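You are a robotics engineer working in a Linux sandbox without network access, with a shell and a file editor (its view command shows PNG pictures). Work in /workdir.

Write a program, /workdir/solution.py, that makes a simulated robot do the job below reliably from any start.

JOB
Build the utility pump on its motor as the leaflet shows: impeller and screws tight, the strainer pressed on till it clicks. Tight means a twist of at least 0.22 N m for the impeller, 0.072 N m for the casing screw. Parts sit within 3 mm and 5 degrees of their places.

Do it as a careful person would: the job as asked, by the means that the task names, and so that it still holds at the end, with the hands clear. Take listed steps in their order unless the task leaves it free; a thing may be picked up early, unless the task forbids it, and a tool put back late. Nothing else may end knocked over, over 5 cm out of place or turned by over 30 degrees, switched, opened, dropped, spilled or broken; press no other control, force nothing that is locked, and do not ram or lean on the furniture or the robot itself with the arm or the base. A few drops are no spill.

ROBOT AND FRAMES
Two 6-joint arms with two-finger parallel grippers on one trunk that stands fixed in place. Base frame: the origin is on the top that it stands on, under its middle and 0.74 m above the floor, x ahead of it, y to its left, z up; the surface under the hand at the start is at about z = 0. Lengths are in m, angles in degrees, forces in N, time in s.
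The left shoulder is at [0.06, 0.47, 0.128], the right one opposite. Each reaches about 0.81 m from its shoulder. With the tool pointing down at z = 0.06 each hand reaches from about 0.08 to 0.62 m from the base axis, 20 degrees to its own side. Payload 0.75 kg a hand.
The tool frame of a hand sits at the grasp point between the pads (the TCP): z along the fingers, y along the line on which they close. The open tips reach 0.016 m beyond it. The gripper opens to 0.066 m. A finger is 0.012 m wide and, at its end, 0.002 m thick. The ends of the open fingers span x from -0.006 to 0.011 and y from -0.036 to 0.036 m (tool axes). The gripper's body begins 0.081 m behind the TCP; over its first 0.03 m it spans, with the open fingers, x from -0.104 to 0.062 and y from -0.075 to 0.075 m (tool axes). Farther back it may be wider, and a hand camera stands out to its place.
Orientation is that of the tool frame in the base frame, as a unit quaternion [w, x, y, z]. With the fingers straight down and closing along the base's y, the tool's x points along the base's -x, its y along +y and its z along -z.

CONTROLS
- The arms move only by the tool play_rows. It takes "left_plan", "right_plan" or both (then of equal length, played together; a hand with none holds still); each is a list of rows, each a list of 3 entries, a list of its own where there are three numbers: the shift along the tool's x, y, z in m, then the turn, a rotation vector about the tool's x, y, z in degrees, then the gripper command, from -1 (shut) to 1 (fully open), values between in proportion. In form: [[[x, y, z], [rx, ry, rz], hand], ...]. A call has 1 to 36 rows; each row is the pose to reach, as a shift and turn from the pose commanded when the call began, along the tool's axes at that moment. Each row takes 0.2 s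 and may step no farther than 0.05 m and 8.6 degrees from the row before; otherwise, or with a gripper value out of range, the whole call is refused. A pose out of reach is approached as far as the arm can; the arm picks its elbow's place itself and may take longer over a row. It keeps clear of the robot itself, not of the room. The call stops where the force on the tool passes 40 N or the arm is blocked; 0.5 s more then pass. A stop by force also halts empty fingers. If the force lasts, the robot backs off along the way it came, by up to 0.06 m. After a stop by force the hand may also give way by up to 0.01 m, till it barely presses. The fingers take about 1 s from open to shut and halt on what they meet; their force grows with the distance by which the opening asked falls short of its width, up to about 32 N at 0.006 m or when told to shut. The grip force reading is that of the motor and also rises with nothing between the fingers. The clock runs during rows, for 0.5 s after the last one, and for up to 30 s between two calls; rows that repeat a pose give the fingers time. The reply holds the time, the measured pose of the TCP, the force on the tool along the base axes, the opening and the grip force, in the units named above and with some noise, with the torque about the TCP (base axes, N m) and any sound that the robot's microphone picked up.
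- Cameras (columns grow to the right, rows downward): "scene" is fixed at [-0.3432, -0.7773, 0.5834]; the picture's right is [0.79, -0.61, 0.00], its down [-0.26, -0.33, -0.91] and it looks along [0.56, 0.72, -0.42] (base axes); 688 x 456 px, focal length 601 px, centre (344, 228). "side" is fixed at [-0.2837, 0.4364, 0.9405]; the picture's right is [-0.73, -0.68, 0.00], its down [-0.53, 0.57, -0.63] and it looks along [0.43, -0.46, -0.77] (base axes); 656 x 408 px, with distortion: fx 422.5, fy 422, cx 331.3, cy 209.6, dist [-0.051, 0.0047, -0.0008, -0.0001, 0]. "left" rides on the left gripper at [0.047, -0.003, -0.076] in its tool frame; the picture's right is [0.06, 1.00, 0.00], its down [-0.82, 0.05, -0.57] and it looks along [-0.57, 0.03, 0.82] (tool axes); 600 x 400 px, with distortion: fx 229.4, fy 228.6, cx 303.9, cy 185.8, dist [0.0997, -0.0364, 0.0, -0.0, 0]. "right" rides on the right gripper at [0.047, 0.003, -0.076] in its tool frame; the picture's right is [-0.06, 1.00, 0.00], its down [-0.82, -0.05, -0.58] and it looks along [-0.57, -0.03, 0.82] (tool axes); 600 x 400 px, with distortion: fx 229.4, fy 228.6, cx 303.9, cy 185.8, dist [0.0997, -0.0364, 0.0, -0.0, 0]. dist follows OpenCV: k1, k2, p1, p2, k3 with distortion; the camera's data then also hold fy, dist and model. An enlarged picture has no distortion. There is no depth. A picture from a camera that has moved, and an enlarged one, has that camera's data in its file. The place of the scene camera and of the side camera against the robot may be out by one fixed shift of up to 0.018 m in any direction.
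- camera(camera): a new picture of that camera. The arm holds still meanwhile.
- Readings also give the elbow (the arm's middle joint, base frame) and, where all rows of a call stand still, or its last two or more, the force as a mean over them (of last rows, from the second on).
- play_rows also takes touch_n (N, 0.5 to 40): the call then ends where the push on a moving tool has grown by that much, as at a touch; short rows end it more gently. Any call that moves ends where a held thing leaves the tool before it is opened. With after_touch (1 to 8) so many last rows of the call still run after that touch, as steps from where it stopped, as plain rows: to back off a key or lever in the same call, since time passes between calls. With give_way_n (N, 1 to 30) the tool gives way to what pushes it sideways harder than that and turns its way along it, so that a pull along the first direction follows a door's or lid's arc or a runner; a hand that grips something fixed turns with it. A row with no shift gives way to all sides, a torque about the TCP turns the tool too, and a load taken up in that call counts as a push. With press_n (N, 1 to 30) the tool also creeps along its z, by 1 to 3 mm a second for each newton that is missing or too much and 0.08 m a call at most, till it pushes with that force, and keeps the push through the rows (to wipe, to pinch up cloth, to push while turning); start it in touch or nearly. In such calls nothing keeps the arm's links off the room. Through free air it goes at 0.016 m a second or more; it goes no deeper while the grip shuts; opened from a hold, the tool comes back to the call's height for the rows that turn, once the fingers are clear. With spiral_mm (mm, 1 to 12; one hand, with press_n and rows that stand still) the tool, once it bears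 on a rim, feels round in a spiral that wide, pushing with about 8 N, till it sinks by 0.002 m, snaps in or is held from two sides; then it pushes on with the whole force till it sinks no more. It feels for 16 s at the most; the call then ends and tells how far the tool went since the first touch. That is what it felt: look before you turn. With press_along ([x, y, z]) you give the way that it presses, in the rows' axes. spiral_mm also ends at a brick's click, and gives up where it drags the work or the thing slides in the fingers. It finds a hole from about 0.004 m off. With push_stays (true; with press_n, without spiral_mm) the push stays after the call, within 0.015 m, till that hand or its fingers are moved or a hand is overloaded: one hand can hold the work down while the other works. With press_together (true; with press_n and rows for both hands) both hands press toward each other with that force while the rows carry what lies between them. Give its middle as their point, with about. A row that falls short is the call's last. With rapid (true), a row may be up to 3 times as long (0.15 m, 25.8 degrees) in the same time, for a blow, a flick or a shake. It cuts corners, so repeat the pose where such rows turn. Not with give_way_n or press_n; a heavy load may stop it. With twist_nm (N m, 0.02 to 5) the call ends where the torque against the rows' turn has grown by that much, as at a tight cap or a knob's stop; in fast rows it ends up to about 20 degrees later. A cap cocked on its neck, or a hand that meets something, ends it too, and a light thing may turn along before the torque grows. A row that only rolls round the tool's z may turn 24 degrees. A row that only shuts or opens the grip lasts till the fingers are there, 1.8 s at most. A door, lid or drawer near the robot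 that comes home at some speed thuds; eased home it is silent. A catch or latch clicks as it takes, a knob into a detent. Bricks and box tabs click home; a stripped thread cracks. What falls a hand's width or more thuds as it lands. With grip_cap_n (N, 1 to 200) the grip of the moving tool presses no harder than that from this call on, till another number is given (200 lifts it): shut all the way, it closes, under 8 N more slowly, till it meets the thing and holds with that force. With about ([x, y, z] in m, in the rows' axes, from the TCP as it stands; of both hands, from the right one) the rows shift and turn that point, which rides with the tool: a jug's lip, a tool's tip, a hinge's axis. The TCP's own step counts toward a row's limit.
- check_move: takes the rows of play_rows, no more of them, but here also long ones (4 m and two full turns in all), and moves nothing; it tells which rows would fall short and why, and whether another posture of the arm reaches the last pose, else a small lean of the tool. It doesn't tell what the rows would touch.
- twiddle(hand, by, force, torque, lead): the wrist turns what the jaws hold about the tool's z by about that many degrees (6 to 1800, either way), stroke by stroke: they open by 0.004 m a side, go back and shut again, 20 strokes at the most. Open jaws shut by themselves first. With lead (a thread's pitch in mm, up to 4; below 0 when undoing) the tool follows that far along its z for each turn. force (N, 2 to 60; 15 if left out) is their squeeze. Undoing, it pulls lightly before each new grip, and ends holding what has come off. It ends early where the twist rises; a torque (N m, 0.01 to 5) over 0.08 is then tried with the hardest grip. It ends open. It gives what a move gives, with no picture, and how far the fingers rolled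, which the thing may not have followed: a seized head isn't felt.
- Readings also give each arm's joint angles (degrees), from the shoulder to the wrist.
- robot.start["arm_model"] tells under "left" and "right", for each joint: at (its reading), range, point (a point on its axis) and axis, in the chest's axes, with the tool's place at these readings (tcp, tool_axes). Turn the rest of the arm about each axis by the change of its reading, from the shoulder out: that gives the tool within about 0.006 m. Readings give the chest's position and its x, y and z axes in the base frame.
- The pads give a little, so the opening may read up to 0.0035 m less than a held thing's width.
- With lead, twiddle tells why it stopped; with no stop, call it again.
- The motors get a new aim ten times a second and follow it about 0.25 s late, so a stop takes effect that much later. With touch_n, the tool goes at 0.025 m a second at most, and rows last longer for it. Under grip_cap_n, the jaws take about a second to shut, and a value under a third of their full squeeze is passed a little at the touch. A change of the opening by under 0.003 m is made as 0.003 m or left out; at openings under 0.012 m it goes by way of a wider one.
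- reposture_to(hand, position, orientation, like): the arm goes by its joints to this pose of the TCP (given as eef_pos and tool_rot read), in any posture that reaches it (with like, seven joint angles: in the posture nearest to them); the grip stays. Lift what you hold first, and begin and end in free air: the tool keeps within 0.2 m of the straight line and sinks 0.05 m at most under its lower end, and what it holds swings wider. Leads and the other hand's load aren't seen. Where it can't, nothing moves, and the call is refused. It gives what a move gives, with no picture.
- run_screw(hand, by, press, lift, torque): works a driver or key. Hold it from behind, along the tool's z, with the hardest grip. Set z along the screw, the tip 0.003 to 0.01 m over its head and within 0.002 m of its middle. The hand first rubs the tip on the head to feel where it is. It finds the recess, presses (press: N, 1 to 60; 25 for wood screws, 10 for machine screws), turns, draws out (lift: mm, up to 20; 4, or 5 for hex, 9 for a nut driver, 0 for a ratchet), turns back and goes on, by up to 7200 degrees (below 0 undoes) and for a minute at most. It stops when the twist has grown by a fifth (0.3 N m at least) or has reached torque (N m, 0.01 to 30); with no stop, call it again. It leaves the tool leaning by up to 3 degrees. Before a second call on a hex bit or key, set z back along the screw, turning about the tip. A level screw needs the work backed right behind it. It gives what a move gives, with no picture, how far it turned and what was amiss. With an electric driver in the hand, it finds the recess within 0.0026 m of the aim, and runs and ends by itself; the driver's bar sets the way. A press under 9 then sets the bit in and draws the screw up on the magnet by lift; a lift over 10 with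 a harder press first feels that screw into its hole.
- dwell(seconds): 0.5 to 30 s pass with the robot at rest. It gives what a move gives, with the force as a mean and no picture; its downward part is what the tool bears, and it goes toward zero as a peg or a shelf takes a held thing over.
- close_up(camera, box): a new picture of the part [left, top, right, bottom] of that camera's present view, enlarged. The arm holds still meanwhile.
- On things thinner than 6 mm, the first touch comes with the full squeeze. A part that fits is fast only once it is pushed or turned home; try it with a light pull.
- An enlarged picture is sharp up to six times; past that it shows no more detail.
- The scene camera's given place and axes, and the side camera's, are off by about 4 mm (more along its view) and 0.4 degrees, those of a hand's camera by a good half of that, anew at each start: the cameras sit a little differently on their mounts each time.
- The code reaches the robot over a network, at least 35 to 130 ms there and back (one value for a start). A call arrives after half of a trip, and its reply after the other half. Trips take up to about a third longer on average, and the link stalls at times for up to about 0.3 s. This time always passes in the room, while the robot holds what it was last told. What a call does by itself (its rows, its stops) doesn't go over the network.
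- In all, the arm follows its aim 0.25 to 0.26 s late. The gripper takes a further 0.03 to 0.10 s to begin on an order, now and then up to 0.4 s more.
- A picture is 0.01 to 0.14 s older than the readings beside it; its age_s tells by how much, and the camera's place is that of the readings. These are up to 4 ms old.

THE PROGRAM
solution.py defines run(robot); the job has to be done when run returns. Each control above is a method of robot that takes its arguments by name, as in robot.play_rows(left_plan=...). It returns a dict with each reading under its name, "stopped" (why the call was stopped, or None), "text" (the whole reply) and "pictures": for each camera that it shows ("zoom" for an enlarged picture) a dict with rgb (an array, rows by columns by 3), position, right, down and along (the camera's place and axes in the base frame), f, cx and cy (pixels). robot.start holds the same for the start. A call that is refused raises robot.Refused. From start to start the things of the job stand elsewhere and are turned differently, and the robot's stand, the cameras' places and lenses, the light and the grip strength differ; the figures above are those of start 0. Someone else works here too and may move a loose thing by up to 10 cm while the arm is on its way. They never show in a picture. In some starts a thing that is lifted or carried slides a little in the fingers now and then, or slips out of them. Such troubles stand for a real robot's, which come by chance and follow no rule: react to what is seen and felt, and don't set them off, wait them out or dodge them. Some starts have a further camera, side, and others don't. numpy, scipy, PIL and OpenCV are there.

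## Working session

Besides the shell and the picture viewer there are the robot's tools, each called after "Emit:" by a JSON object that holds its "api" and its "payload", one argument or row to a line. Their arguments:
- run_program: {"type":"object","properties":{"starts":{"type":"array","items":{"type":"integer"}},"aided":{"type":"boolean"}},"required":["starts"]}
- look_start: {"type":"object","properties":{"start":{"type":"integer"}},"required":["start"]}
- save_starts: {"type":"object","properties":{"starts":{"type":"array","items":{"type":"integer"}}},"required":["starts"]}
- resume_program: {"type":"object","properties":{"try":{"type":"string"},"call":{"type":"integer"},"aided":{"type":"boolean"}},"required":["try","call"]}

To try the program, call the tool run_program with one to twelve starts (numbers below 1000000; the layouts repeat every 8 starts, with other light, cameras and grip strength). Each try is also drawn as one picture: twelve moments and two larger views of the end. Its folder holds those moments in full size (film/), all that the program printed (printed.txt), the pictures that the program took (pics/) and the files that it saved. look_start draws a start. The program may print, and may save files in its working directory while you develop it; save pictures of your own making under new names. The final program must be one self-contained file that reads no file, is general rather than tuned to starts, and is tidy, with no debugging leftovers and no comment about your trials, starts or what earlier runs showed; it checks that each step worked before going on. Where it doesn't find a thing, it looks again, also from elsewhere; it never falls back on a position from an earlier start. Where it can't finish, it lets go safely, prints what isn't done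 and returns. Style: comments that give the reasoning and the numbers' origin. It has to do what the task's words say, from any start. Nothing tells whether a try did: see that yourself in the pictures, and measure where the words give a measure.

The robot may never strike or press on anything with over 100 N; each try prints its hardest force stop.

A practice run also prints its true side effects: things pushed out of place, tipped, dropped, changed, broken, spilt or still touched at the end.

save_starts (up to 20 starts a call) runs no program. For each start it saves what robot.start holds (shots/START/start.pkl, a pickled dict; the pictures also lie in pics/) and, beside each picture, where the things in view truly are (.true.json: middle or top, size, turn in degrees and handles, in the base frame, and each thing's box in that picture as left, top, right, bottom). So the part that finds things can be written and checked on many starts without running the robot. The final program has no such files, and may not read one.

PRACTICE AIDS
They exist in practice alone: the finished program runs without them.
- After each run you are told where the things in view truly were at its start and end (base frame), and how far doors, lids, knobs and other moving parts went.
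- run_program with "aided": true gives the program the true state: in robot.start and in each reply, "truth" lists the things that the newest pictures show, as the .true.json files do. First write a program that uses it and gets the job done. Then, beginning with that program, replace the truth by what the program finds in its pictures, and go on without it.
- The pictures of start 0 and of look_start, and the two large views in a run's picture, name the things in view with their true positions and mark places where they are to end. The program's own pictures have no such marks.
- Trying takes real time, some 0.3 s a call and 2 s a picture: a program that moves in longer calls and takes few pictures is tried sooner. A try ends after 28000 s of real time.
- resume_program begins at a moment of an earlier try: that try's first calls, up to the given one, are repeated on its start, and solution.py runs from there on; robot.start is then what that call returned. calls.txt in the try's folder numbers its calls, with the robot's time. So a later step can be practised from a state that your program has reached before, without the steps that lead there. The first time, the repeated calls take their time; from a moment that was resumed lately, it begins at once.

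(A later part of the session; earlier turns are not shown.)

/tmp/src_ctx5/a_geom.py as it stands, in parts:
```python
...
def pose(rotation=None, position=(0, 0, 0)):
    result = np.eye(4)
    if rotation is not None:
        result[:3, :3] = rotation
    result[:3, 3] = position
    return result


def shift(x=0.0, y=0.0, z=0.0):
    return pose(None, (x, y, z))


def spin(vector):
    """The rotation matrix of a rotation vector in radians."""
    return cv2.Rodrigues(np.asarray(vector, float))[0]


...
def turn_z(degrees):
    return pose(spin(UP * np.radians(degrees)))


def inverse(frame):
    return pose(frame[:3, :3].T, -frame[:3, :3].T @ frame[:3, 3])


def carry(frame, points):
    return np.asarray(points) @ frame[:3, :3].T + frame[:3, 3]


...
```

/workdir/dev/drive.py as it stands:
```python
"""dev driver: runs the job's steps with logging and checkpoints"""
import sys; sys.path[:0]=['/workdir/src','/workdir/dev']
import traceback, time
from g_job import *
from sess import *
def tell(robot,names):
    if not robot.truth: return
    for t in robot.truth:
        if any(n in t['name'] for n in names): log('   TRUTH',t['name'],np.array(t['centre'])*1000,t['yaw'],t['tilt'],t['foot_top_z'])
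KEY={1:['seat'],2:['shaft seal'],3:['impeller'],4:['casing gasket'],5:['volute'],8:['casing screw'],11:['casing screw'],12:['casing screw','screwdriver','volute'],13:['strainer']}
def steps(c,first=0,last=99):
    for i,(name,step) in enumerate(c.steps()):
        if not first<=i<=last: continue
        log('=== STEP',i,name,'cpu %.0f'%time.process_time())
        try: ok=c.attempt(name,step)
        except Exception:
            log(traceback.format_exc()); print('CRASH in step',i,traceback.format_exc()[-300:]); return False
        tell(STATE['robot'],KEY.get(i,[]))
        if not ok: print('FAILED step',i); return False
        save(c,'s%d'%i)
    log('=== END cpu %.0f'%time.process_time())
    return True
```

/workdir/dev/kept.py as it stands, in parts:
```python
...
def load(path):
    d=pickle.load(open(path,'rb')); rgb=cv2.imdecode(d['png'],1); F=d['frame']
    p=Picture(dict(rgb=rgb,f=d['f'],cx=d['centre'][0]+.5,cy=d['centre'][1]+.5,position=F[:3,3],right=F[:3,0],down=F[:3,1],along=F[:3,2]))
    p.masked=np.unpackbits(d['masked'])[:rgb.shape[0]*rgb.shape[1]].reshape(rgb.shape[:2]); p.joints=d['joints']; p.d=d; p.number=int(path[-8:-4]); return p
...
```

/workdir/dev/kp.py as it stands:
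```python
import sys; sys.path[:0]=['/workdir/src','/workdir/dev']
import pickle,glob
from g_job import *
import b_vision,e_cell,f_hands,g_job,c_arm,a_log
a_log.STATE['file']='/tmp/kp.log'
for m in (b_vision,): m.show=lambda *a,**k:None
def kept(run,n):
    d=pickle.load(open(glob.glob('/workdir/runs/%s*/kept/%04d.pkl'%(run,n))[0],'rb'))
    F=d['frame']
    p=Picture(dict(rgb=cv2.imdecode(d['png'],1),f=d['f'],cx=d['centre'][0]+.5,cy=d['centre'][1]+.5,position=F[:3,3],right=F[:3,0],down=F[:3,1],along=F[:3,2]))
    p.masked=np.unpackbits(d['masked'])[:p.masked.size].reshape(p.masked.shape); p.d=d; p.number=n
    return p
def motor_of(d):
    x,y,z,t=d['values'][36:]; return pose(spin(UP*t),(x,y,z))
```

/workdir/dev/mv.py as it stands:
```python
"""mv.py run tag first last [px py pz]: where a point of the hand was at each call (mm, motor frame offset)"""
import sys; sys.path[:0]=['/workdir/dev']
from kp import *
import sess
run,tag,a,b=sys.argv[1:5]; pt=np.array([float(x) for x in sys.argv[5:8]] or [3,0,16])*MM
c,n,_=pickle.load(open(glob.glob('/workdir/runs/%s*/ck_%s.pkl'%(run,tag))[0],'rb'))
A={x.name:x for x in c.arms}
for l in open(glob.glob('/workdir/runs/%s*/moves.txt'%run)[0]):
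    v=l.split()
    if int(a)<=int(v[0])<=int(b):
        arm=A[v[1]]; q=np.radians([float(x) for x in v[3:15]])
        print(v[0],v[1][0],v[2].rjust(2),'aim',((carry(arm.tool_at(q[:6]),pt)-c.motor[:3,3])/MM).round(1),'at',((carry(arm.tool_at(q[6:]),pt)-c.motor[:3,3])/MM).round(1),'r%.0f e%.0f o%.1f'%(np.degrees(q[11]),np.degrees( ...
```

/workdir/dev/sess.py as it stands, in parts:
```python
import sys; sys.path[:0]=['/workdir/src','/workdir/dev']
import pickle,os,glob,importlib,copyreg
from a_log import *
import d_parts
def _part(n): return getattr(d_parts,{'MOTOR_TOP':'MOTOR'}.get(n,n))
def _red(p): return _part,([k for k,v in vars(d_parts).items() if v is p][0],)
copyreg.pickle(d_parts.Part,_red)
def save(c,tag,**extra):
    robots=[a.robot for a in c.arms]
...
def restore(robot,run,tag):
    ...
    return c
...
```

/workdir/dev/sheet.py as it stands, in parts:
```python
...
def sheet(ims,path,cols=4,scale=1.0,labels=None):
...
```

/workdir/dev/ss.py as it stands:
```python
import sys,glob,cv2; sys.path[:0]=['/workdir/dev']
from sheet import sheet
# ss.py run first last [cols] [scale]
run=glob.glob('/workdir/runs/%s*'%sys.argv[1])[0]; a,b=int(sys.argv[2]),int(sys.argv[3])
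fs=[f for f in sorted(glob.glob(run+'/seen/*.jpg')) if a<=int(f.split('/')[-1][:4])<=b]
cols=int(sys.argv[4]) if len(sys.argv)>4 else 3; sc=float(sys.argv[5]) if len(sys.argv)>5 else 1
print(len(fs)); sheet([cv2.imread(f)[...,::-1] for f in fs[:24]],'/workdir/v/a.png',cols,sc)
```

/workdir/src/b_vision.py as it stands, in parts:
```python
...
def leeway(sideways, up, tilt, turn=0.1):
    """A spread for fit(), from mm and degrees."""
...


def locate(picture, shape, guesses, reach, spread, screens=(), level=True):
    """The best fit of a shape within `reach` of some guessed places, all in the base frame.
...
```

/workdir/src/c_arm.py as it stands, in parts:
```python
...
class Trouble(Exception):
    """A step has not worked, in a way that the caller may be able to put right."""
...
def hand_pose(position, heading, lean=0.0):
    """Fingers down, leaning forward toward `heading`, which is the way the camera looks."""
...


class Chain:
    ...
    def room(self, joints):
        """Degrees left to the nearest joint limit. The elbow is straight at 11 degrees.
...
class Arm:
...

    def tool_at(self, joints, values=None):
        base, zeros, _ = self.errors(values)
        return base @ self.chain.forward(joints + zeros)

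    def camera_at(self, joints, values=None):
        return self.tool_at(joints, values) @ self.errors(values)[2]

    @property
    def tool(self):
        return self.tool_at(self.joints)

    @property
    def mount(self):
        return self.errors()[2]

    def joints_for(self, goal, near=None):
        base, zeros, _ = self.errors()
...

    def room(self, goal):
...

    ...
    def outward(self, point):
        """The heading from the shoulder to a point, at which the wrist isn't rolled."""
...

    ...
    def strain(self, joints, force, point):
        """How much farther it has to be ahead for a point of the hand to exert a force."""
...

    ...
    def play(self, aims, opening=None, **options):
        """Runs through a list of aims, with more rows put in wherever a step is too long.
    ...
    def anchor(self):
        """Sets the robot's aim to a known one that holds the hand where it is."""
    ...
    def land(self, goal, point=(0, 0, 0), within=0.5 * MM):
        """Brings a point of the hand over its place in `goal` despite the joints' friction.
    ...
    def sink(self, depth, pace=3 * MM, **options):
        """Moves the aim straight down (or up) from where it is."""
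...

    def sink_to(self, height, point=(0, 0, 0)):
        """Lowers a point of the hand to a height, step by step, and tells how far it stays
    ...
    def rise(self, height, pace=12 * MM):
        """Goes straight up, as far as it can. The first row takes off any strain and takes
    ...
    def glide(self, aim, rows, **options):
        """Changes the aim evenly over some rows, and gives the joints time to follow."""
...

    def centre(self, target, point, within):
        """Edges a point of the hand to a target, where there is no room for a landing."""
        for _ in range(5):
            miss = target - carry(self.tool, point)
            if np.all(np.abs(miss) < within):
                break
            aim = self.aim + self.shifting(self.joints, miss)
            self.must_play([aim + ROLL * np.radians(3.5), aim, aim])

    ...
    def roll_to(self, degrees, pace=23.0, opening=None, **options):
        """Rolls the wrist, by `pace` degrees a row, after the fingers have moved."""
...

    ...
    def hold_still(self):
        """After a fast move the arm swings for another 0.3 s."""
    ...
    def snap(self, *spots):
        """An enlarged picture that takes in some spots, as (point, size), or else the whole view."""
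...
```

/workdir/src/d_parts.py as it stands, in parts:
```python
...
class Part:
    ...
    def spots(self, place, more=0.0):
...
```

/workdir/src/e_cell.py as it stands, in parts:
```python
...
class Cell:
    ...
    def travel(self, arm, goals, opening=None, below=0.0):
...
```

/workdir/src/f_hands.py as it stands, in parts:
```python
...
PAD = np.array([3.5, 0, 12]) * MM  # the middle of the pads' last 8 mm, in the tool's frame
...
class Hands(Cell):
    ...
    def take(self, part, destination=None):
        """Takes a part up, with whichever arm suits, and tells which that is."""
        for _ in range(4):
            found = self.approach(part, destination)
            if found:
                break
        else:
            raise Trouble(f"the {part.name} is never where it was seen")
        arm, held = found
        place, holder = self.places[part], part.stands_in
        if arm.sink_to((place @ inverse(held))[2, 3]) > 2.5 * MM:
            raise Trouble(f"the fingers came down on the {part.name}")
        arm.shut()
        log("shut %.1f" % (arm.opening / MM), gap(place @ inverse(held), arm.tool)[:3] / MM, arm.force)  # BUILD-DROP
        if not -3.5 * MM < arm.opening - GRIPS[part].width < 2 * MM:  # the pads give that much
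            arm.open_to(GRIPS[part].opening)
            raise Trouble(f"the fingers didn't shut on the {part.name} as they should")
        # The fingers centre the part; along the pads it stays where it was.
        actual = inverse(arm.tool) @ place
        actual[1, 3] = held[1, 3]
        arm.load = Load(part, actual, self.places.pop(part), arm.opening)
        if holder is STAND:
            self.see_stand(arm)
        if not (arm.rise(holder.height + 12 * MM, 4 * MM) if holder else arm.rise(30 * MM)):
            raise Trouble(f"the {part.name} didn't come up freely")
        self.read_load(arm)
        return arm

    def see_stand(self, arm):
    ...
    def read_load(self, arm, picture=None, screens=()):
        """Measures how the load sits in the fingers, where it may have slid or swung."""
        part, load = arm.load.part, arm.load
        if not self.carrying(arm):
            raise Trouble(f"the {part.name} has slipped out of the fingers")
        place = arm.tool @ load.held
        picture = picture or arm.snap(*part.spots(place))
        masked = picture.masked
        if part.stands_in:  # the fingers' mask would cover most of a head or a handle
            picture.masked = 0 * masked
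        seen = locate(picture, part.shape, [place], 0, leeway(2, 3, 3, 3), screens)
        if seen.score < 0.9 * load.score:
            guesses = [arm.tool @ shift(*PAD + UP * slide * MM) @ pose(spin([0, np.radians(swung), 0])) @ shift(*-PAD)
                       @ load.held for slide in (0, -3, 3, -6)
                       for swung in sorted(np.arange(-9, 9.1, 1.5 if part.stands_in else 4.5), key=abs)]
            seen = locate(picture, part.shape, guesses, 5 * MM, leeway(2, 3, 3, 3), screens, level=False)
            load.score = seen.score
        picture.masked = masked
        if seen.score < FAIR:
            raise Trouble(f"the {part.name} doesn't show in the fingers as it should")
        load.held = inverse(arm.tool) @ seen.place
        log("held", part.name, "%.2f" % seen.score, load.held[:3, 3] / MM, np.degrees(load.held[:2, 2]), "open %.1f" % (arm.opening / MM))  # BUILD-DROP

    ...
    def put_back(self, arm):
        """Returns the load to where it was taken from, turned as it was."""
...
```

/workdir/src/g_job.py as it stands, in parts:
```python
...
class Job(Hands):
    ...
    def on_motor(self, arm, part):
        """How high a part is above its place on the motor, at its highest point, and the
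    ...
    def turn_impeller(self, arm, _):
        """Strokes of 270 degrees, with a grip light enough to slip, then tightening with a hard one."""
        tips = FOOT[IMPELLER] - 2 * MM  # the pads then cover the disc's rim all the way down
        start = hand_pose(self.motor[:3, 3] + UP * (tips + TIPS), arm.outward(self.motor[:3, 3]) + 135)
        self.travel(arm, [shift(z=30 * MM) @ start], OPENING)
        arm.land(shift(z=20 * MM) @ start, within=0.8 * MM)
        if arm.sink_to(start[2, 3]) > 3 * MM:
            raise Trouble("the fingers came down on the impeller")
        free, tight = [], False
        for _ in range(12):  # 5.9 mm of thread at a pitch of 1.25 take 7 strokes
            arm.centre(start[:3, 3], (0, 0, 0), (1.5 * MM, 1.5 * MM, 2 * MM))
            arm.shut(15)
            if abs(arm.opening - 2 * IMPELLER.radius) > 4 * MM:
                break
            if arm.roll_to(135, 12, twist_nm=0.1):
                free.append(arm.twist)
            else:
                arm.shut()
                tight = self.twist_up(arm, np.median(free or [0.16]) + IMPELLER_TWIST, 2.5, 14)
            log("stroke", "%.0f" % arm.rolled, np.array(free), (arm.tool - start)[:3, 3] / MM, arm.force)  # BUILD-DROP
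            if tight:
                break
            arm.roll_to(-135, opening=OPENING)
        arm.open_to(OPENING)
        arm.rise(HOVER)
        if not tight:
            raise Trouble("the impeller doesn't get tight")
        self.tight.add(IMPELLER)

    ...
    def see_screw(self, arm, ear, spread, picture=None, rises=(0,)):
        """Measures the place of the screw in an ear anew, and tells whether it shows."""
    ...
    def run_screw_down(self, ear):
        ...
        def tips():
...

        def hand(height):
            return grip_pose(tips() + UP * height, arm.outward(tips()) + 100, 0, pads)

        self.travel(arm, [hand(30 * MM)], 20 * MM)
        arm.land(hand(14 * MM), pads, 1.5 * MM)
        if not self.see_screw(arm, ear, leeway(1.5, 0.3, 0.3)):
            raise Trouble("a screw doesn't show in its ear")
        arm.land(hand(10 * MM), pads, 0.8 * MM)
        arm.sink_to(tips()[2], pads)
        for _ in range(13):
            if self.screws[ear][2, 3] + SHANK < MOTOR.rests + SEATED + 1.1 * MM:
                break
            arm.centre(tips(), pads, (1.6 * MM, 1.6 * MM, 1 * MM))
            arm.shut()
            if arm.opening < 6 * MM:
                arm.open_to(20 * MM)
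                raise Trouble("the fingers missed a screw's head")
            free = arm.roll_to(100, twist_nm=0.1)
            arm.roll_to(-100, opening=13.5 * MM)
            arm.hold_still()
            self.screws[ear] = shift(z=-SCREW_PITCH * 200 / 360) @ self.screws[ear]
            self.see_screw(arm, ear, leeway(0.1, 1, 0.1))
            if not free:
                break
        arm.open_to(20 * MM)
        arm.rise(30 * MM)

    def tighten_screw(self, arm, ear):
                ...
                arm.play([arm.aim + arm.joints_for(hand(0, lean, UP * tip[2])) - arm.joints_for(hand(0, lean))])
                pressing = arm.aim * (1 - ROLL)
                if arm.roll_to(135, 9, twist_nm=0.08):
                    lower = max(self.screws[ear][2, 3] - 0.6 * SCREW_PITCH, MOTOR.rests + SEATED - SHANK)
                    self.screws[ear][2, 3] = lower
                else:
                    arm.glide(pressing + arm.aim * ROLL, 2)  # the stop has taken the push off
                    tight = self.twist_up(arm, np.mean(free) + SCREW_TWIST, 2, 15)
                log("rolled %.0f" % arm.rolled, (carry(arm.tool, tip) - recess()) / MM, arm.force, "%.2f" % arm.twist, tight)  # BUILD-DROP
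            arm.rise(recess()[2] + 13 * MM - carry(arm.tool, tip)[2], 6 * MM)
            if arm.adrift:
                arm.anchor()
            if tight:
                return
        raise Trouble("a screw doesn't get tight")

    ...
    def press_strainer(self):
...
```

View /workdir/runs/047_start33/film.png

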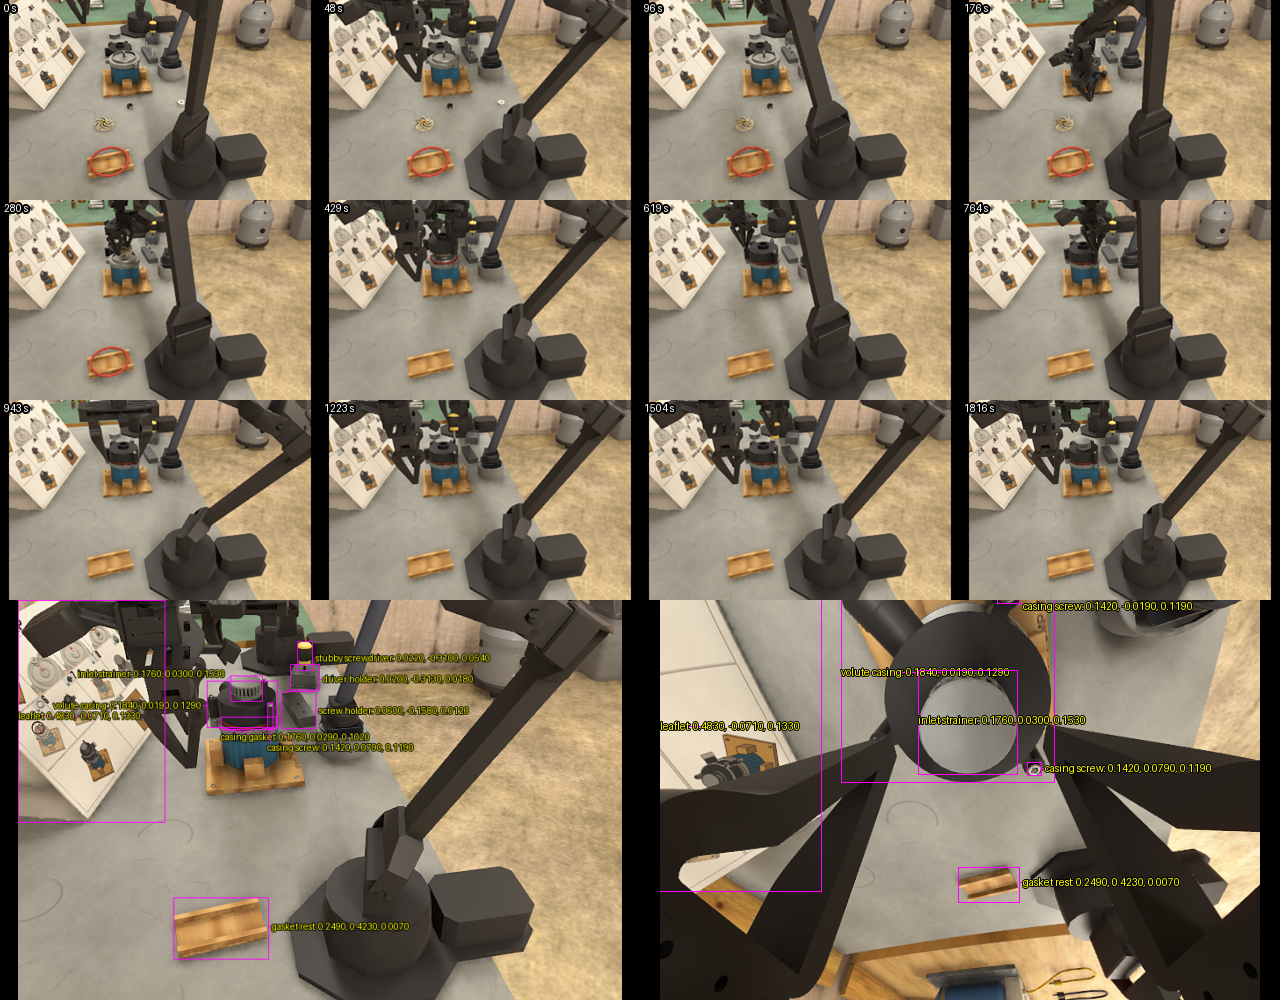

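```bash
cd /workdir; python3 dev/ss.py 047_start33 1512 1538 4 0.6; ls v | head -50 | tr '\n' ' '
```

```text
8
a.png b.png scene8.png side8.png z0.png z1.png 
```

View /workdir/v/a.png

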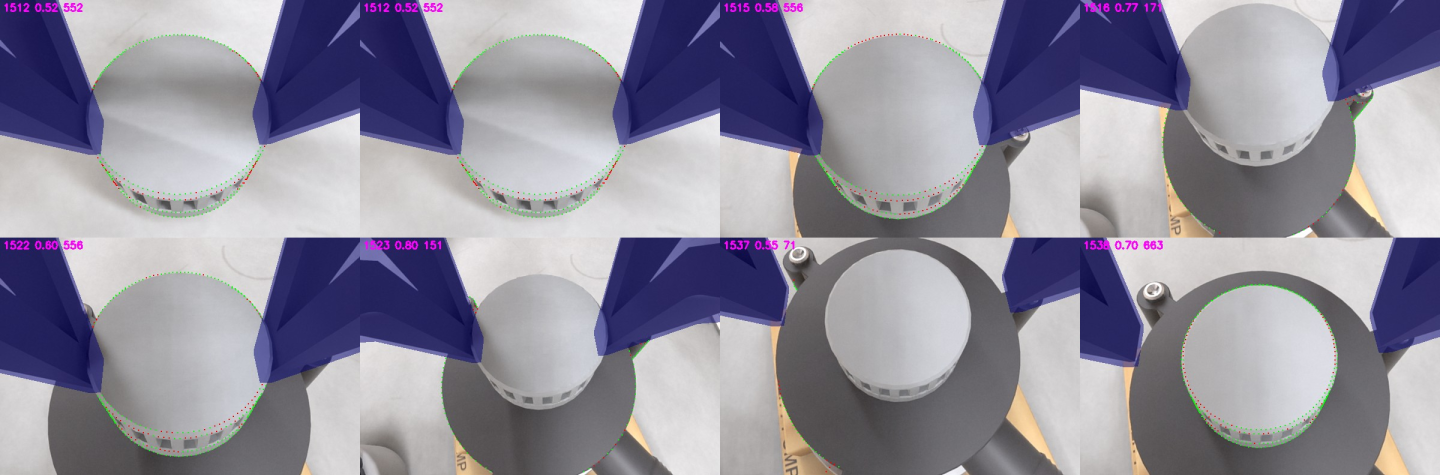

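View /workdir/start0/pics/000_scene.png

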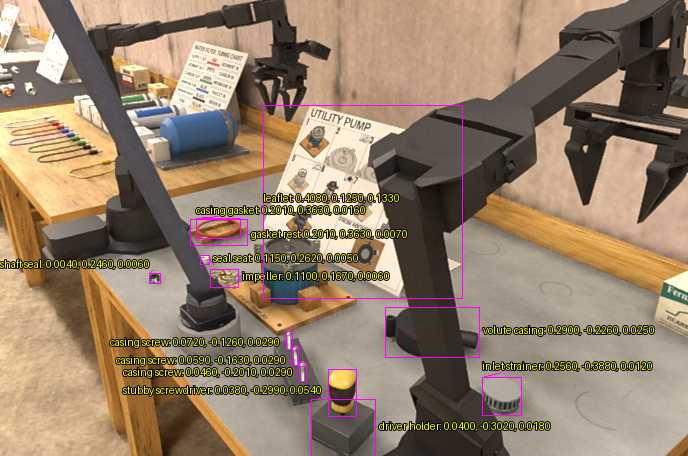

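```bash
cd /workdir; grep -rhoi ".\{20\}click.\{20\}" runs/*/log.txt runs/*/calls.txt runs/*/printed.txt 2>/dev/null | sort | uniq -c | head; tail -12 runs/047_start33/calls.txt | cut -c1-140; python3 dev/mv.py 047_start33 s12 1524 1535 3.5 0 22.4 | cut -c1-110
```

```text
1527 1803.2 s play_rows
1528 1804.5 s play_rows
1529 1805.9 s play_rows
1530 1807.3 s play_rows
1531 1808.6 s play_rows
1532 1810.0 s play_rows
1533 1811.4 s play_rows
1534 1812.8 s play_rows
1535 1813.9 s play_rows
1536 1815.5 s play_rows
1537 1815.5 s close_up
1538 1815.8 s close_up
1524 r  4 aim [-4.6 -0.8 69.5] at [-0.7 -1.2 51.8] r-1 e50 o51.9 F [ 5. 18.  4.]
1525 r  4 aim [-4.6 -0.6 64.7] at [-1.  -1.3 47. ] r-1 e51 o51.9 F [ 6. 18.  3.]
1526 r  4 aim [-4.6 -0.4 59.9] at [-1.  -1.1 42.3] r-1 e52 o51.9 F [ 6. 19.  4.]
1527 r  4 aim [-4.5 -0.4 58.8] at [-1.  -1.3 41.4] r-1 e53 o51.9 F [ 5. 20.  3.]
1528 r  4 aim [-4.7 -1.  53.1] at [-0.9 -1.5 41.3] r-0 e53 o51.9 F [ 1.  2. -1.]
1529 r  4 aim [-4.9 -1.6 47.4] at [-0.9 -1.5 41.3] r-0 e53 o51.9 F [3. 9. 6.]
1530 r  4 aim [-5.1 -2.3 41.7] at [-0.9 -1.6 41.2] r-0 e53 o51.9 F [-1. -4.  4.]
1531 r  4 aim [-5.3 -3.1 36. ] at [-0.8 -1.6 41. ] r-0 e53 o51.9 F [ 4. 13. 15.]
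1532 r  4 aim [-5.5 -3.9 30.4] at [-0.9 -1.5 41. ] r-0 e53 o51.9 F [-1. -5. 11.]
1533 r  4 aim [-5.8 -4.8 24.7] at [-0.9 -1.6 40.9] r-0 e53 o51.9 F [-1. -5. 14.]
1534 r  4 aim [-2.5 -0.1 56.4] at [-0.9 -1.4 41.2] r-1 e52 o51.9 F [ 0.  0. -3.]
1535 r  2 aim [-2.5 -0.1 56.4] at [-1.2 -2.9 41.2] r-1 e52 o63.9 F [ 0. -0. -2.]
```

```bash
cd /workdir; awk -F'[][ ]' '$2>=1342 && $2<=1345' runs/047_start38/log.txt | grep -e locate | cut -c1-100; python3 - <<'E'
import sys; sys.path[:0]=['/workdir/dev']
from kp import *
from sheet import sheet
ims=[cv2.imread(f)[...,::-1] for f in sorted(glob.glob('/workdir/runs/047_start38/seen/1342*'))]
ims+=[kept('047_start38',1342).rgb,kept('047_start33',1522).rgb]
sheet(ims,'/workdir/v/a.png',2,1.0)
E
```

```text
[1342 1716s]     locate 0.40 567 [ 0.5   0.22 -0.24] [-0.57 -0.38  0.01]
[1342 1716s]     locate 0.47 519 [0.52 0.44 0.34] [ 3.75 -7.37 -0.17]
[1345 1720s]     locate 0.60 525 [-0.32  0.24  0.55] [ 2.14  2.   -0.05]
```

View /workdir/v/a.png

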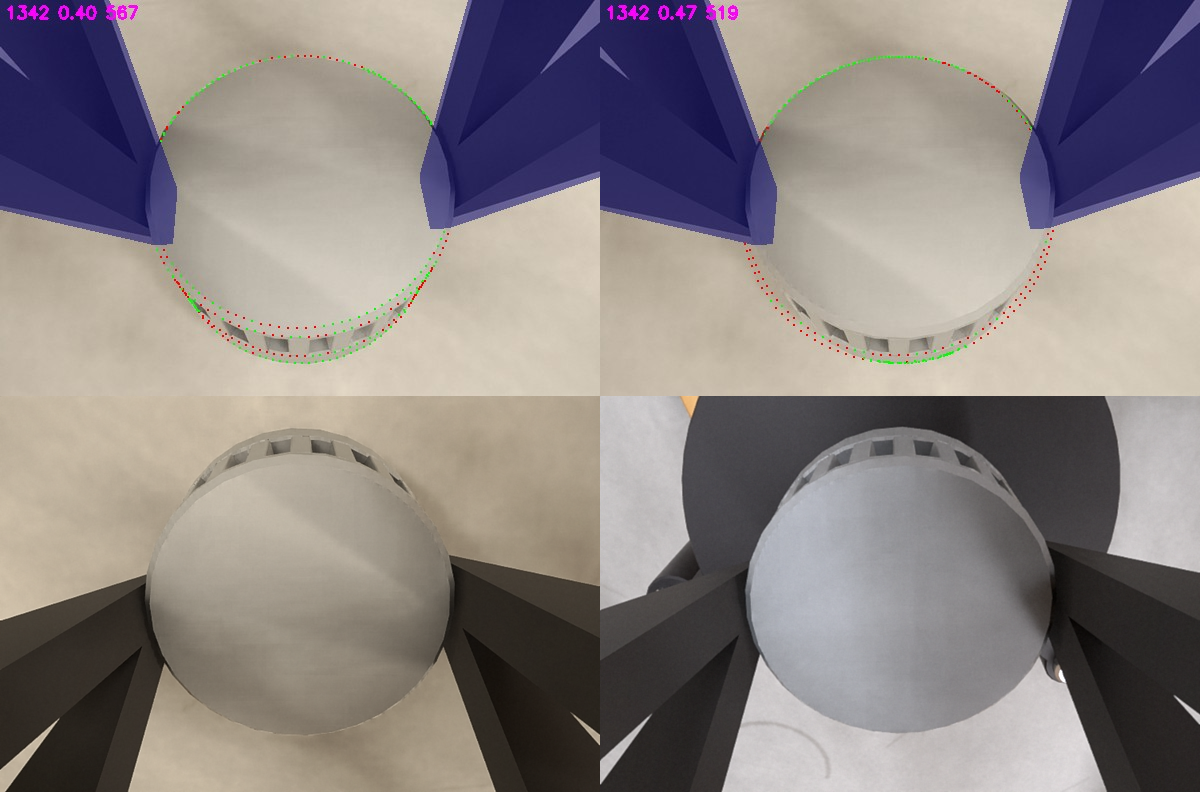

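```bash
cd /workdir; cat > dev/ed.py <<'E'
def sub(f,a,b,n=1):
    f='/workdir/src/'+f; s=open(f).read(); assert s.count(a)==n,(f,a,s.count(a)); open(f,'w').write(s.replace(a,b))
def cut(f,a,b,new):
    "replace from a up to (not including) b"
    f='/workdir/src/'+f; s=open(f).read(); assert s.count(a)==1,(f,a,s.count(a)); i=s.index(a); j=s.index(b,i+1) if b else len(s); open(f,'w').write(s[:i]+new+s[j:])
E
cat > /tmp/t2.py <<'E'
import sys; sys.path[:0]=['/workdir/dev']
from kp import *
for run,ns in (('047_start38',(1342,1345,1376,1379,1409,1412,1441)),('047_start33',(1512,1515))):
  for n in ns:
    p=kept(run,n); tool=p.frame@inverse(p.d['mount']); held=pose(np.diag([-1.,1,-1]),np.array([3.4,0,23])*MM); s=''
    for sw in ((0,),(0,-4.5,4.5)):
        g=[tool@shift(*PAD+UP*sl*MM)@pose(spin([0,np.radians(w),0]))@shift(*-PAD)@held for sl in (0,-3,3,-6) for w in sw]
        b=locate(p,STRAINER.shape,g,5*MM,leeway(2,3,3,3),level=False); h=inverse(tool)@b.place
        s+=' | %.2f %s %s'%(b.score,(h[:3,3]/MM).round(1),np.degrees(h[:2,2]).round(1))
    print(n,s)
E
python3 /tmp/t2.py; grep -h "held" runs/04[67]_*/log.txt | grep -v screw | sed -E 's/[][]/ /g' | awk '{n=$4; o=5; if($4=="seal"||$4=="shaft"){n=$4 $5;o=6} a=$(o+4); b=$(o+5); if(a<0)a=-a; if(b<0)b=-b; r=a%8; if(r>4)r=8-r; if(r>m[n])m[n]=r; if(b>k[n])k[n]=b; if(a>A[n])A[n]=a} END{for(n in m) print n,"max swing off lean",m[n],"max",A[n],"side",k[n]}'
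```

```text
1342  | 0.40 [ 4.2 -0.2 23.8] [0.  0.9] | 0.46 [ 4.1 -0.  23.4] [7.2 2.9]
1345  | 0.71 [ 4.4  0.3 23.5] [-0.3 -0.1] | 0.71 [ 4.4  0.3 23.5] [-0.3 -0.1]
1376  | 0.47 [ 3.6  0.2 23.4] [0.2 0.2] | 0.47 [ 3.6  0.2 23.4] [0.2 0.2]
1379  | 0.71 [ 3.8  0.1 22.7] [0.1 0.4] | 0.71 [ 3.8  0.1 22.7] [0.1 0.4]
1409  | 0.44 [ 3.1  0.2 23.8] [ 0.1 -0.3] | 0.44 [ 3.1  0.2 23.8] [ 0.1 -0.3]
1412  | 0.73 [ 3.6  0.1 26.6] [-0.1 -0.1] | 0.73 [ 3.6  0.1 26.6] [-0.1 -0.1]
1441  | 0.45 [ 3.2  0.2 23.5] [ 0.1 -0.1] | 0.45 [ 3.2  0.2 23.5] [ 0.1 -0.1]
1512  | 0.52 [ 2.4 -0.1 22.7] [0.  0.1] | 0.52 [ 2.4 -0.2 22.7] [0.  0.1]
1515  | 0.58 [ 2.5 -0.1 22.3] [-0.1 -0.1] | 0.58 [ 2.5 -0.1 22.3] [-0.1 -0.1]
sealseat max swing off lean 2.8 max 10.52 side 0.78
strainer max swing off lean 0.96 max 8.83 side 3.52
gasket max swing off lean 3.17 max 3.17 side 0.83
impeller max swing off lean 0.48 max 0.48 side 0.63
casing max swing off lean 0.65 max 7.84 side 0.14
shaftseal max swing off lean 2.61 max 2.61 side 0.49
```

```bash
cd /workdir; cat > /tmp/e1.py <<'E'
import sys; sys.path[:0]=['/workdir/dev']
from ed import *
sub('f_hands.py','''            guesses = [arm.tool @ shift(*PAD + UP * slide * MM) @ pose(spin([0, np.radians(swung), 0])) @ shift(*-PAD)
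                       @ load.held for slide in (0, -3, 3, -6)
                       for swung in sorted(np.arange(-9, 9.1, 1.5 if part.stands_in else 4.5), key=abs)]
''','''            swings = sorted(np.arange(-9, 9.1, 1.5), key=abs) if part.stands_in else (0,)  # only long things swing
            guesses = [arm.tool @ shift(*PAD + UP * slide * MM) @ pose(spin([0, np.radians(swung), 0])) @ shift(*-PAD)
                       @ load.held for slide in (0, -3, 3, -6) for swung in swings]
''')
sub('f_hands.py','''            raise Trouble(f"the {part.name} didn't come up freely")
        self.read_load(arm)
''','''            raise Trouble(f"the {part.name} didn't come up freely")
        if holder:
            self.read_load(arm)
''')
cut('c_arm.py','    def centre(','    @property\n    def rolled','''    def come_down(self, goal, point, height):
        """Lands a point of the hand at a height over its place in `goal`, and sinks from
        there. Tells how far it stays short."""
        self.land(shift(z=height) @ goal, point, 0.8 * MM)
        return self.sink_to(carry(goal, point)[2], point)

    def settle(self, goal, point, height):
        """Comes down anew if a stroke has drawn the hand off its place. A small correction
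        would not do: the joints stick, and then jump."""
        if np.abs(carry(self.tool, point) - carry(goal, point)).max() > 2 * MM:
            self.rise(height)
            self.come_down(goal, point, height)

''')
sub('g_job.py','''        arm.land(shift(z=20 * MM) @ start, within=0.8 * MM)
        if arm.sink_to(start[2, 3]) > 3 * MM:
''','''        if arm.come_down(start, np.zeros(3), 20 * MM) > 3 * MM:
''')
sub('g_job.py','''            arm.centre(start[:3, 3], (0, 0, 0), (1.5 * MM, 1.5 * MM, 2 * MM))
''','''            arm.settle(start, np.zeros(3), 8 * MM)
''')
sub('g_job.py','''        arm.land(hand(10 * MM), pads, 0.8 * MM)
        arm.sink_to(tips()[2], pads)
''','''        arm.come_down(hand(0), pads, 8 * MM)
''')
sub('g_job.py','''            arm.centre(tips(), pads, (1.6 * MM, 1.6 * MM, 1 * MM))
''','''            arm.settle(hand(0), pads, 6 * MM)
''')
sub('g_job.py','arm.roll_to(-100, opening=13.5 * MM)','arm.roll_to(-100, opening=15 * MM)')
E
python3 /tmp/e1.py
cat > solution.py <<'E'
import sys; sys.path[:0]=['/workdir/src','/workdir/dev']
from drive import *
def yaws(robot): return [(int(t['centre'][1]*1000),t['yaw']) for t in robot.truth if t['name']=='casing screw']
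def exp_strainer(robot):
    c=restore(robot,'047_start33','s5')
    old=c.press
    def press(arm,home,point,most,least=10):
        old(arm,shift(z=-2*MM)@home,point,60,60); log('TEXT',arm.reply['text'][-300:])
    c.press=press
    arm=c.press_strainer(); c.on_motor(arm,STRAINER); tell(robot,['strainer','volute'])
def exp_driver(robot,run):
    c=restore(robot,run,'s11')
    arm=c.take(DRIVER); self=c
    for ear in (0,1,2):
        def recess(): return carry(self.screws[ear], UP * SCREW.height)
        def hand(height, lean, tip=None):
            result = hand_pose((0, 0, 0), arm.outward(recess()), lean) @ turn_z(-140)
            result[:3, 3] = recess() + UP * height - result[:3, :3] @ (arm.load.held[:3, 3] if tip is None else tip)
            return result
        lean = next((lean for lean in range(30) if arm.room(hand(16 * MM, lean)) > 4), 30)
        self.travel(arm, [hand(16 * MM, lean)]); log('EAR',ear,'lean',lean); stops=0
        for _ in range(8):
            arm.roll_to(-155); arm.roll_to(-140, 5); arm.hold_still(); free=arm.twist
            picture = arm.snap(*DRIVER.spots(arm.tool @ arm.load.held), (recess(), 25 * MM))
            self.read_load(arm, picture); tip = arm.load.held[:3, 3]
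            if tip[2]<74*MM: log('SHIFTED'); return
            self.see_screw(arm, ear, leeway(1.5, 0.3, 0.3), picture); log('YAW',yaws(robot))
            if stops>=3: break
            arm.land(hand(3 * MM, lean), tip, 0.7 * MM)
            arm.sink(carry(arm.tool, tip)[2] - recess()[2] + 4.5 * MM, 2.6 * MM)
            arm.glide(arm.aim + arm.strain(arm.joints, 11 * arm.tool[:3, 2], tip), 2)
            arm.play([arm.aim + arm.joints_for(hand(0, lean, UP * tip[2])) - arm.joints_for(hand(0, lean))])
            log("pressed", (carry(arm.tool, tip) - recess()) / MM, arm.force)
            if ear==1 or (ear==0 and stops==2):
                for k in range(27):
                    arm.roll_to(arm.rolled+10,5); t=[arm.twist]; arm.hold_still(); t.append(arm.twist); arm.snap((recess(),0.1))
                    log('STEP roll %.0f'%arm.rolled,'twist %.2f'%(np.mean(t)),'lag %.2f'%np.degrees((arm.aim-arm.joints)[5]),'z %.1f'%((carry(arm.tool, tip) - recess())[2] / MM),yaws(robot))
                    if np.mean(t)>0.4 or arm.adrift: stops+=1; break
                else: stops+=1
            else:
                ok=arm.roll_to(135, 4, twist_nm=0.12 if ear==0 else 0.16); stops+=not ok
                log("rolled %.0f" % arm.rolled, (carry(arm.tool, tip) - recess()) / MM, arm.force, ok)
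            arm.rise(recess()[2] + 13 * MM - carry(arm.tool, tip)[2], 6 * MM)
            if arm.adrift: arm.anchor()
    c.put_back(arm)
def run(robot):
    robot=Spy(robot)
    try:
        if robot.start['t']<600: exp_strainer(robot)
        else: exp_driver(robot,'047_start38')
    except Exception: log(traceback.format_exc()); print(traceback.format_exc()[-400:])
E
```

```text
(no output)
```

Emit:
{"api": "resume_program", "payload": {
  "try": "047_start33",
  "call": 373,
  "aided": true
}}

```text
start 33: the program ran to its end; ended at 499 s after 38 calls; force stops 1, the hardest at 40 N; side effects: none; picture: runs/051_start33/film.png
truly, at the start (base frame, m): seal seat middle [0.008, 0.202, 0.005], turned -55.0 degrees; shaft seal middle [0.176, 0.189, 0.006], turned -99.0 degrees; casing gasket middle [0.249, 0.423, 0.016], turned -83.0 degrees; volute casing middle [0.189, -0.217, 0.025], turned -84.0 degrees; impeller middle [0.261, 0.263, 0.006], turned -94.0 degrees; casing screw middle [0.055, -0.118, 0.029], turned -82.0 degrees; casing screw middle [0.06, -0.158, 0.029], turned -82.0 degrees; casing screw middle [0.066, -0.198, 0.029], turned -82.0 degrees; inlet strainer middle [0.196, -0.399, 0.012], turned -112.0 degrees; gasket rest middle [0.249, 0.423, 0.007], turned -83.0 degrees; stubby screwdriver middle [0.02, -0.31, 0.054], turned 61.0 degrees; leaflet middle [0.483, -0.071, 0.133], turned -106.0 degrees; driver holder middle [0.02, -0.313, 0.018], turned -109.0 degrees
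truly, at the end (base frame, m): seal seat middle [0.176, 0.03, 0.105], turned -29.0 degrees; shaft seal middle [0.176, 0.03, 0.116], turned -148.0 degrees; casing gasket middle [0.176, 0.03, 0.102], turned -165.0 degrees; volute casing middle [0.185, 0.019, 0.129], turned -90.0 degrees; impeller middle [0.176, 0.03, 0.127], turned 19.0 degrees; casing screw middle [0.055, -0.118, 0.029], turned -82.0 degrees; casing screw middle [0.06, -0.158, 0.029], turned -82.0 degrees; casing screw middle [0.066, -0.198, 0.029], turned -82.0 degrees; inlet strainer middle [0.176, 0.03, 0.153], turned -62.0 degrees; gasket rest middle [0.249, 0.423, 0.007], turned -83.0 degrees; screw holder middle [0.06, -0.158, 0.012], turned -82.0 degrees; leaflet middle [0.483, -0.071, 0.133], turned -106.0 degrees; stubby screwdriver middle [0.02, -0.31, 0.054], turned 61.0 degrees; driver holder middle [0.02, -0.313, 0.018], turned -109.0 degrees
```

Emit:
{"api": "resume_program", "payload": {
  "try": "047_start38",
  "call": 727,
  "aided": true
}}

```text
start 38: the program ran to its end; ended at 1268 s after 309 calls; force stops 1, the hardest at 40 N; side effects: up driver is still touched; picture: runs/052_start38/film.png
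truly, at the start (base frame, m): seal seat middle [0.107, 0.207, 0.005], turned -118.0 degrees; shaft seal middle [0.058, 0.297, 0.006], turned -61.0 degrees; casing gasket middle [0.265, 0.391, 0.016], turned -97.0 degrees; volute casing middle [0.233, -0.204, 0.025], turned -71.0 degrees; impeller middle [0.03, 0.162, 0.006], turned -52.0 degrees; casing screw middle [0.093, -0.132, 0.029], turned -113.0 degrees; casing screw middle [0.077, -0.168, 0.029], turned -113.0 degrees; casing screw middle [0.062, -0.205, 0.029], turned -113.0 degrees; inlet strainer middle [0.204, -0.348, 0.012], turned -83.0 degrees; gasket rest middle [0.265, 0.391, 0.007], turned -97.0 degrees; stubby screwdriver middle [0.037, -0.312, 0.054], turned 81.0 degrees; leaflet middle [0.49, -0.071, 0.133], turned -79.0 degrees; driver holder middle [0.039, -0.315, 0.018], turned -89.0 degrees
truly, at the end (base frame, m): seal seat middle [0.176, 0.03, 0.105], turned -111.0 degrees; shaft seal middle [0.176, 0.03, 0.116], turned -45.0 degrees; casing gasket middle [0.176, 0.03, 0.102], turned -164.0 degrees; volute casing middle [0.185, 0.018, 0.129], turned -90.0 degrees; impeller middle [0.176, 0.03, 0.127], turned 98.0 degrees; casing screw middle [0.142, -0.019, 0.12], turned 109.0 degrees; casing screw middle [0.142, 0.079, 0.119], turned 37.0 degrees; casing screw middle [0.236, 0.03, 0.119], turned 15.0 degrees; inlet strainer middle [0.204, -0.348, 0.012], turned -83.0 degrees; stubby screwdriver middle [0.132, 0.063, 0.213], turned 112.0 degrees; gasket rest middle [0.264, 0.391, 0.007], turned -97.0 degrees; screw holder middle [0.077, -0.168, 0.012], turned -113.0 degrees; leaflet middle [0.49, -0.071, 0.133], turned -79.0 degrees; driver holder middle [0.039, -0.315, 0.018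], turned -89.0 degrees
```

```bash
cd /workdir; grep -v -e locate -e '  land' -e check_move runs/051_start33/log.txt | cut -c1-200 | tail -24; echo; grep -v -e locate -e '  land' -e check_move -e STOPPED runs/052_start38/log.txt | sed -E 's/ +/ /g; s/play_rows .*(torque|force).*/STOP \1/' | cut -c1-100 | head -70
```

```text
[387 467s] line up [-0.75 -1.49 38.42]
[394 478s] held strainer 0.58 [ 4.03 -0.05 23.55] [-0.33 -0.14] open 51.6
[395 478s] line up [ 0.18 -0.42 16.15]
[396 480s]   push 0 [-1.69  1.08 16.26] [ 3.7 16.2  3.4]
[397 482s]   push 0 [-1.71  1.1  16.5 ] [ 4.3 13.6  8.6]
[398 483s]   push 5 [-2.03  0.57 16.2 ] [ 3.4 11.8 11.5]
[399 484s]   push 10 [-1.99  0.48 16.22] [-0.1 -4.5  7. ]
[400 486s]   push 15 [-1.95  0.62 16.03] [ 2.7 10.5 17.7]
[401 487s]   push 20 [-1.99  0.68 16.02] [ 1.   2.1 19. ]
[402 488s]   push 25 [-1.95  0.62 16.02] [ 0.9  3.4 22.5]
[403 490s]   push 30 [-1.93  0.58 16.02] [ -3.  -11.9  18.7]
[404 491s]   push 35 [-1.87  0.58 15.83] [ 4.  14.2 35. ]
[405 493s]   push 40 [-1.91  0.57 15.83] [ -2.5 -12.5  26.1]
[406 494s] play_rows ['stopped in row 3 (right hand): the force on the tool passed its limit at 40 N (the readings are from after the stop); the commanded pose is now the measured one']
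[406 494s] STOPPED [ 0.15  3.64  2.22  0.34 -0.07 -0.03] [-1.6 -2.2 -0.4]
[407 495s] TEXT ght_joint angles: [76.3, 33.9, 0.0, 47.8, -0.1, 98.7, -0.8]
right_elbow: [0.111, -0.26, 0.3442]
right joints allow a turn about the tool's z of: [170.0, -170.0]
chest position: [0.0002, -0.0, 0.1279]
chest axes: [[1.0, 0.0, 0.0], [0.0, 1.0, 0.0], [0.0, 0.0, 1.0]]
stops so far: 1, the hardest at 40 N
[411 498s] on motor strainer 0.67 [-0.15  0.06 -3.53] [-0.02  0.08  0.08] high -3.5
[411 498s]    TRUTH volute casing [185.  19. 129.] -90.0 0 [0.104, 0.154]
[411 498s]    TRUTH inlet strainer [176.  30. 153.] -62.0 0 [0.141, 0.165]

[732 968s] approach screwdriver right lean 0 turn -5
[740 977s] shut 33.0 [0.99 0.22 0.91] [ 0.06 -1.01 4.59]
[743 981s] held screwdriver 0.69 [-1.55 -1.15 81.7 ] [0.4 0.92] open 33.0
[745 987s] EAR 0 lean 5
[749 990s] held screwdriver 0.69 [-1.56 -1.16 81.67] [0.39 0.93] open 33.0
[749 990s] screw 0 0.62 [ 0.51 -0.51] head 41.03
[749 990s] YAW [(-19, 109.0), (79, -86.0), (30, -108.0)]
[754 997s] pressed [-0.86 0.32 -4.38] [ 7. 16.8 11.1]
[756 1012s] rolled 135 [-0.16 -0.28 -5.4 ] [-0.9 -4.8 -4.2] True
[761 1020s] held screwdriver 0.67 [-1.37 -0.55 81.64] [0.25 0.51] open 32.8
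[761 1020s] screw 0 0.66 [ 0.64 -0.32] head 41.01
[761 1020s] YAW [(-19, 109.0), (79, -86.0), (30, 114.0)]
[765 1025s] pressed [-0.79 0.04 -5.57] [ 6.3 16.5 10.6]
[766 1034s] STOP torque
[766 1034s] rolled -43 [-0.44 0.96 -5.28] [-1.2 -0.8 -0.9] False
[772 1041s] held screwdriver 0.69 [-1.43 -0.54 81.62] [0.29 0.5 ] open 32.8
[772 1041s] screw 0 0.68 [ 0.5 -0.26] head 41.01
[772 1041s] YAW [(-19, 109.0), (79, -86.0), (30, 25.0)]
[777 1048s] pressed [-0.61 -0.18 -5.05] [ 5.7 14.1 12. ]
[778 1049s] STOP torque
[778 1049s] rolled -131 [-0.59 0.05 -5.61] [-0.4 -2.3 -0.7] False
[784 1055s] held screwdriver 0.69 [-1.28 -0.5 81.61] [0.18 0.48] open 32.8
[784 1055s] screw 0 0.69 [0.7 0.04] head 40.99
[784 1055s] YAW [(-19, 109.0), (79, -86.0), (30, 23.0)]
[789 1062s] pressed [-0.74 -0.39 -4.68] [2.6 2.9 2.6]
[792 1064s] STEP roll -132 twist 0.11 lag 0.38 z -5.5 [(-19, 109.0), (79, -86.0), (30, 23.0)]
[795 1066s] STEP roll -122 twist 0.41 lag 0.71 z -5.5 [(-19, 109.0), (79, -86.0), (30, 15.0)]
[800 1071s] held screwdriver 0.68 [-0.91 -0.6 81.61] [-0.1 0.54] open 32.8
[800 1071s] screw 0 0.67 [ 0.91 -0.45] head 40.99
[800 1071s] YAW [(-19, 109.0), (79, -86.0), (30, 15.0)]
[802 1073s] EAR 1 lean 10
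[806 1076s] held screwdriver 0.66 [-0.89 -0.49 81.6 ] [-0.11 0.47] open 32.8
[806 1076s] screw 1 0.60 [ 0.31 -0.15] head 40.88
[806 1076s] YAW [(-19, 109.0), (79, -86.0), (30, 15.0)]
[815 1090s] pressed [-0.4 0.32 -3.96] [ 0.2 -1.6 2.3]
[818 1092s] STEP roll -132 twist 0.10 lag 0.41 z -3.9 [(-19, 109.0), (79, -93.0), (30, 15.0)]
[821 1095s] STEP roll -122 twist 0.12 lag 0.08 z -3.9 [(-19, 109.0), (79, -100.0), (30, 15.0)]
[824 1097s] STEP roll -112 twist 0.11 lag 0.50 z -3.9 [(-19, 109.0), (79, -107.0), (30, 15.0)]
[827 1099s] STEP roll -102 twist 0.11 lag 0.55 z -3.8 [(-19, 109.0), (79, -115.0), (30, 15.0)]
[830 1101s] STEP roll -92 twist 0.09 lag 0.20 z -4.0 [(-19, 109.0), (79, -117.0), (30, 15.0)]
[833 1103s] STEP roll -82 twist 0.11 lag 0.25 z -4.0 [(-19, 109.0), (79, -118.0), (30, 15.0)]
[836 1105s] STEP roll -72 twist 0.14 lag 0.19 z -5.0 [(-19, 109.0), (79, -119.0), (30, 15.0)]
[839 1107s] STEP roll -62 twist 0.09 lag 0.49 z -5.0 [(-19, 109.0), (79, -128.0), (30, 15.0)]
[842 1110s] STEP roll -52 twist 0.14 lag 0.38 z -4.9 [(-19, 109.0), (79, -138.0), (30, 15.0)]
[845 1112s] STEP roll -42 twist 0.13 lag 0.33 z -5.0 [(-19, 109.0), (79, -147.0), (30, 15.0)]
[848 1114s] STEP roll -32 twist 0.09 lag 0.25 z -5.0 [(-19, 109.0), (79, -157.0), (30, 15.0)]
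[851 1116s] STEP roll -22 twist 0.10 lag 0.32 z -5.1 [(-19, 109.0), (79, -168.0), (30, 15.0)]
[854 1118s] STEP roll -12 twist 0.12 lag 0.12 z -5.2 [(-19, 109.0), (79, -178.0), (30, 15.0)]
[857 1120s] STEP roll -2 twist 0.13 lag 0.42 z -5.4 [(-19, 109.0), (79, 172.0), (30, 15.0)]
[860 1122s] STEP roll 8 twist 0.13 lag 0.17 z -5.4 [(-19, 109.0), (79, 162.0), (30, 15.0)]
[863 1124s] STEP roll 18 twist 0.12 lag 0.35 z -5.4 [(-19, 109.0), (79, 152.0), (30, 15.0)]
[866 1127s] STEP roll 28 twist 0.11 lag 0.22 z -5.3 [(-19, 109.0), (79, 143.0), (30, 15.0)]
[869 1129s] STEP roll 38 twist 0.15 lag 0.26 z -5.3 [(-19, 109.0), (79, 133.0), (30, 15.0)]
[872 1131s] STEP roll 48 twist 0.14 lag 0.38 z -5.4 [(-19, 109.0), (79, 124.0), (30, 15.0)]
[875 1133s] STEP roll 58 twist 0.18 lag 0.38 z -5.4 [(-19, 109.0), (79, 114.0), (30, 15.0)]
[878 1135s] STEP roll 68 twist 0.20 lag 0.32 z -5.6 [(-19, 109.0), (79, 103.0), (30, 15.0)]
[881 1137s] STEP roll 78 twist 0.23 lag 0.27 z -5.5 [(-19, 109.0), (79, 93.0), (30, 15.0)]
[884 1140s] STEP roll 88 twist 0.21 lag 0.59 z -5.4 [(-19, 109.0), (79, 83.0), (30, 15.0)]
[887 1142s] STEP roll 98 twist 0.24 lag 0.37 z -5.0 [(-19, 109.0), (79, 74.0), (30, 15.0)]
[890 1144s] STEP roll 108 twist 0.31 lag 0.41 z -4.8 [(-19, 109.0), (79, 64.0), (30, 15.0)]
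[893 1146s] STEP roll 118 twist 0.14 lag 0.46 z -4.5 [(-19, 109.0), (79, 56.0), (30, 15.0)]
[896 1148s] STEP roll 128 twist 0.13 lag 0.51 z -4.4 [(-19, 109.0), (79, 56.0), (30, 15.0)]
[901 1155s] held screwdriver 0.66 [-0.38 0.09 77.1 ] [-0.75 0.04] open 32.3
[901 1155s] screw 1 0.55 [0.51 0.05] head 40.87
[901 1155s] YAW [(-19, 109.0), (79, 56.0), (30, 15.0)]
[910 1170s] pressed [-0.95 -0.06 -4.36] [1.7 5.6 7.7]
[913 1172s] STEP roll -132 twist 0.11 lag 0.54 z -4.3 [(-19, 109.0), (79, 56.0), (30, 15.0)]
[916 1174s] STEP roll -122 twist 0.14 lag 0.36 z -4.5 [(-19, 109.0), (79, 56.0), (30, 15.0)]
[919 1176s] STEP roll -112 twist 0.12 lag 0.51 z -4.5 [(-19, 109.0), (79, 56.0), (30, 15.0)]
[922 1178s] STEP roll -102 twist 0.13 lag 0.67 z -4.5 [(-19, 109.0), (79, 56.0), (30, 15.0)]
```

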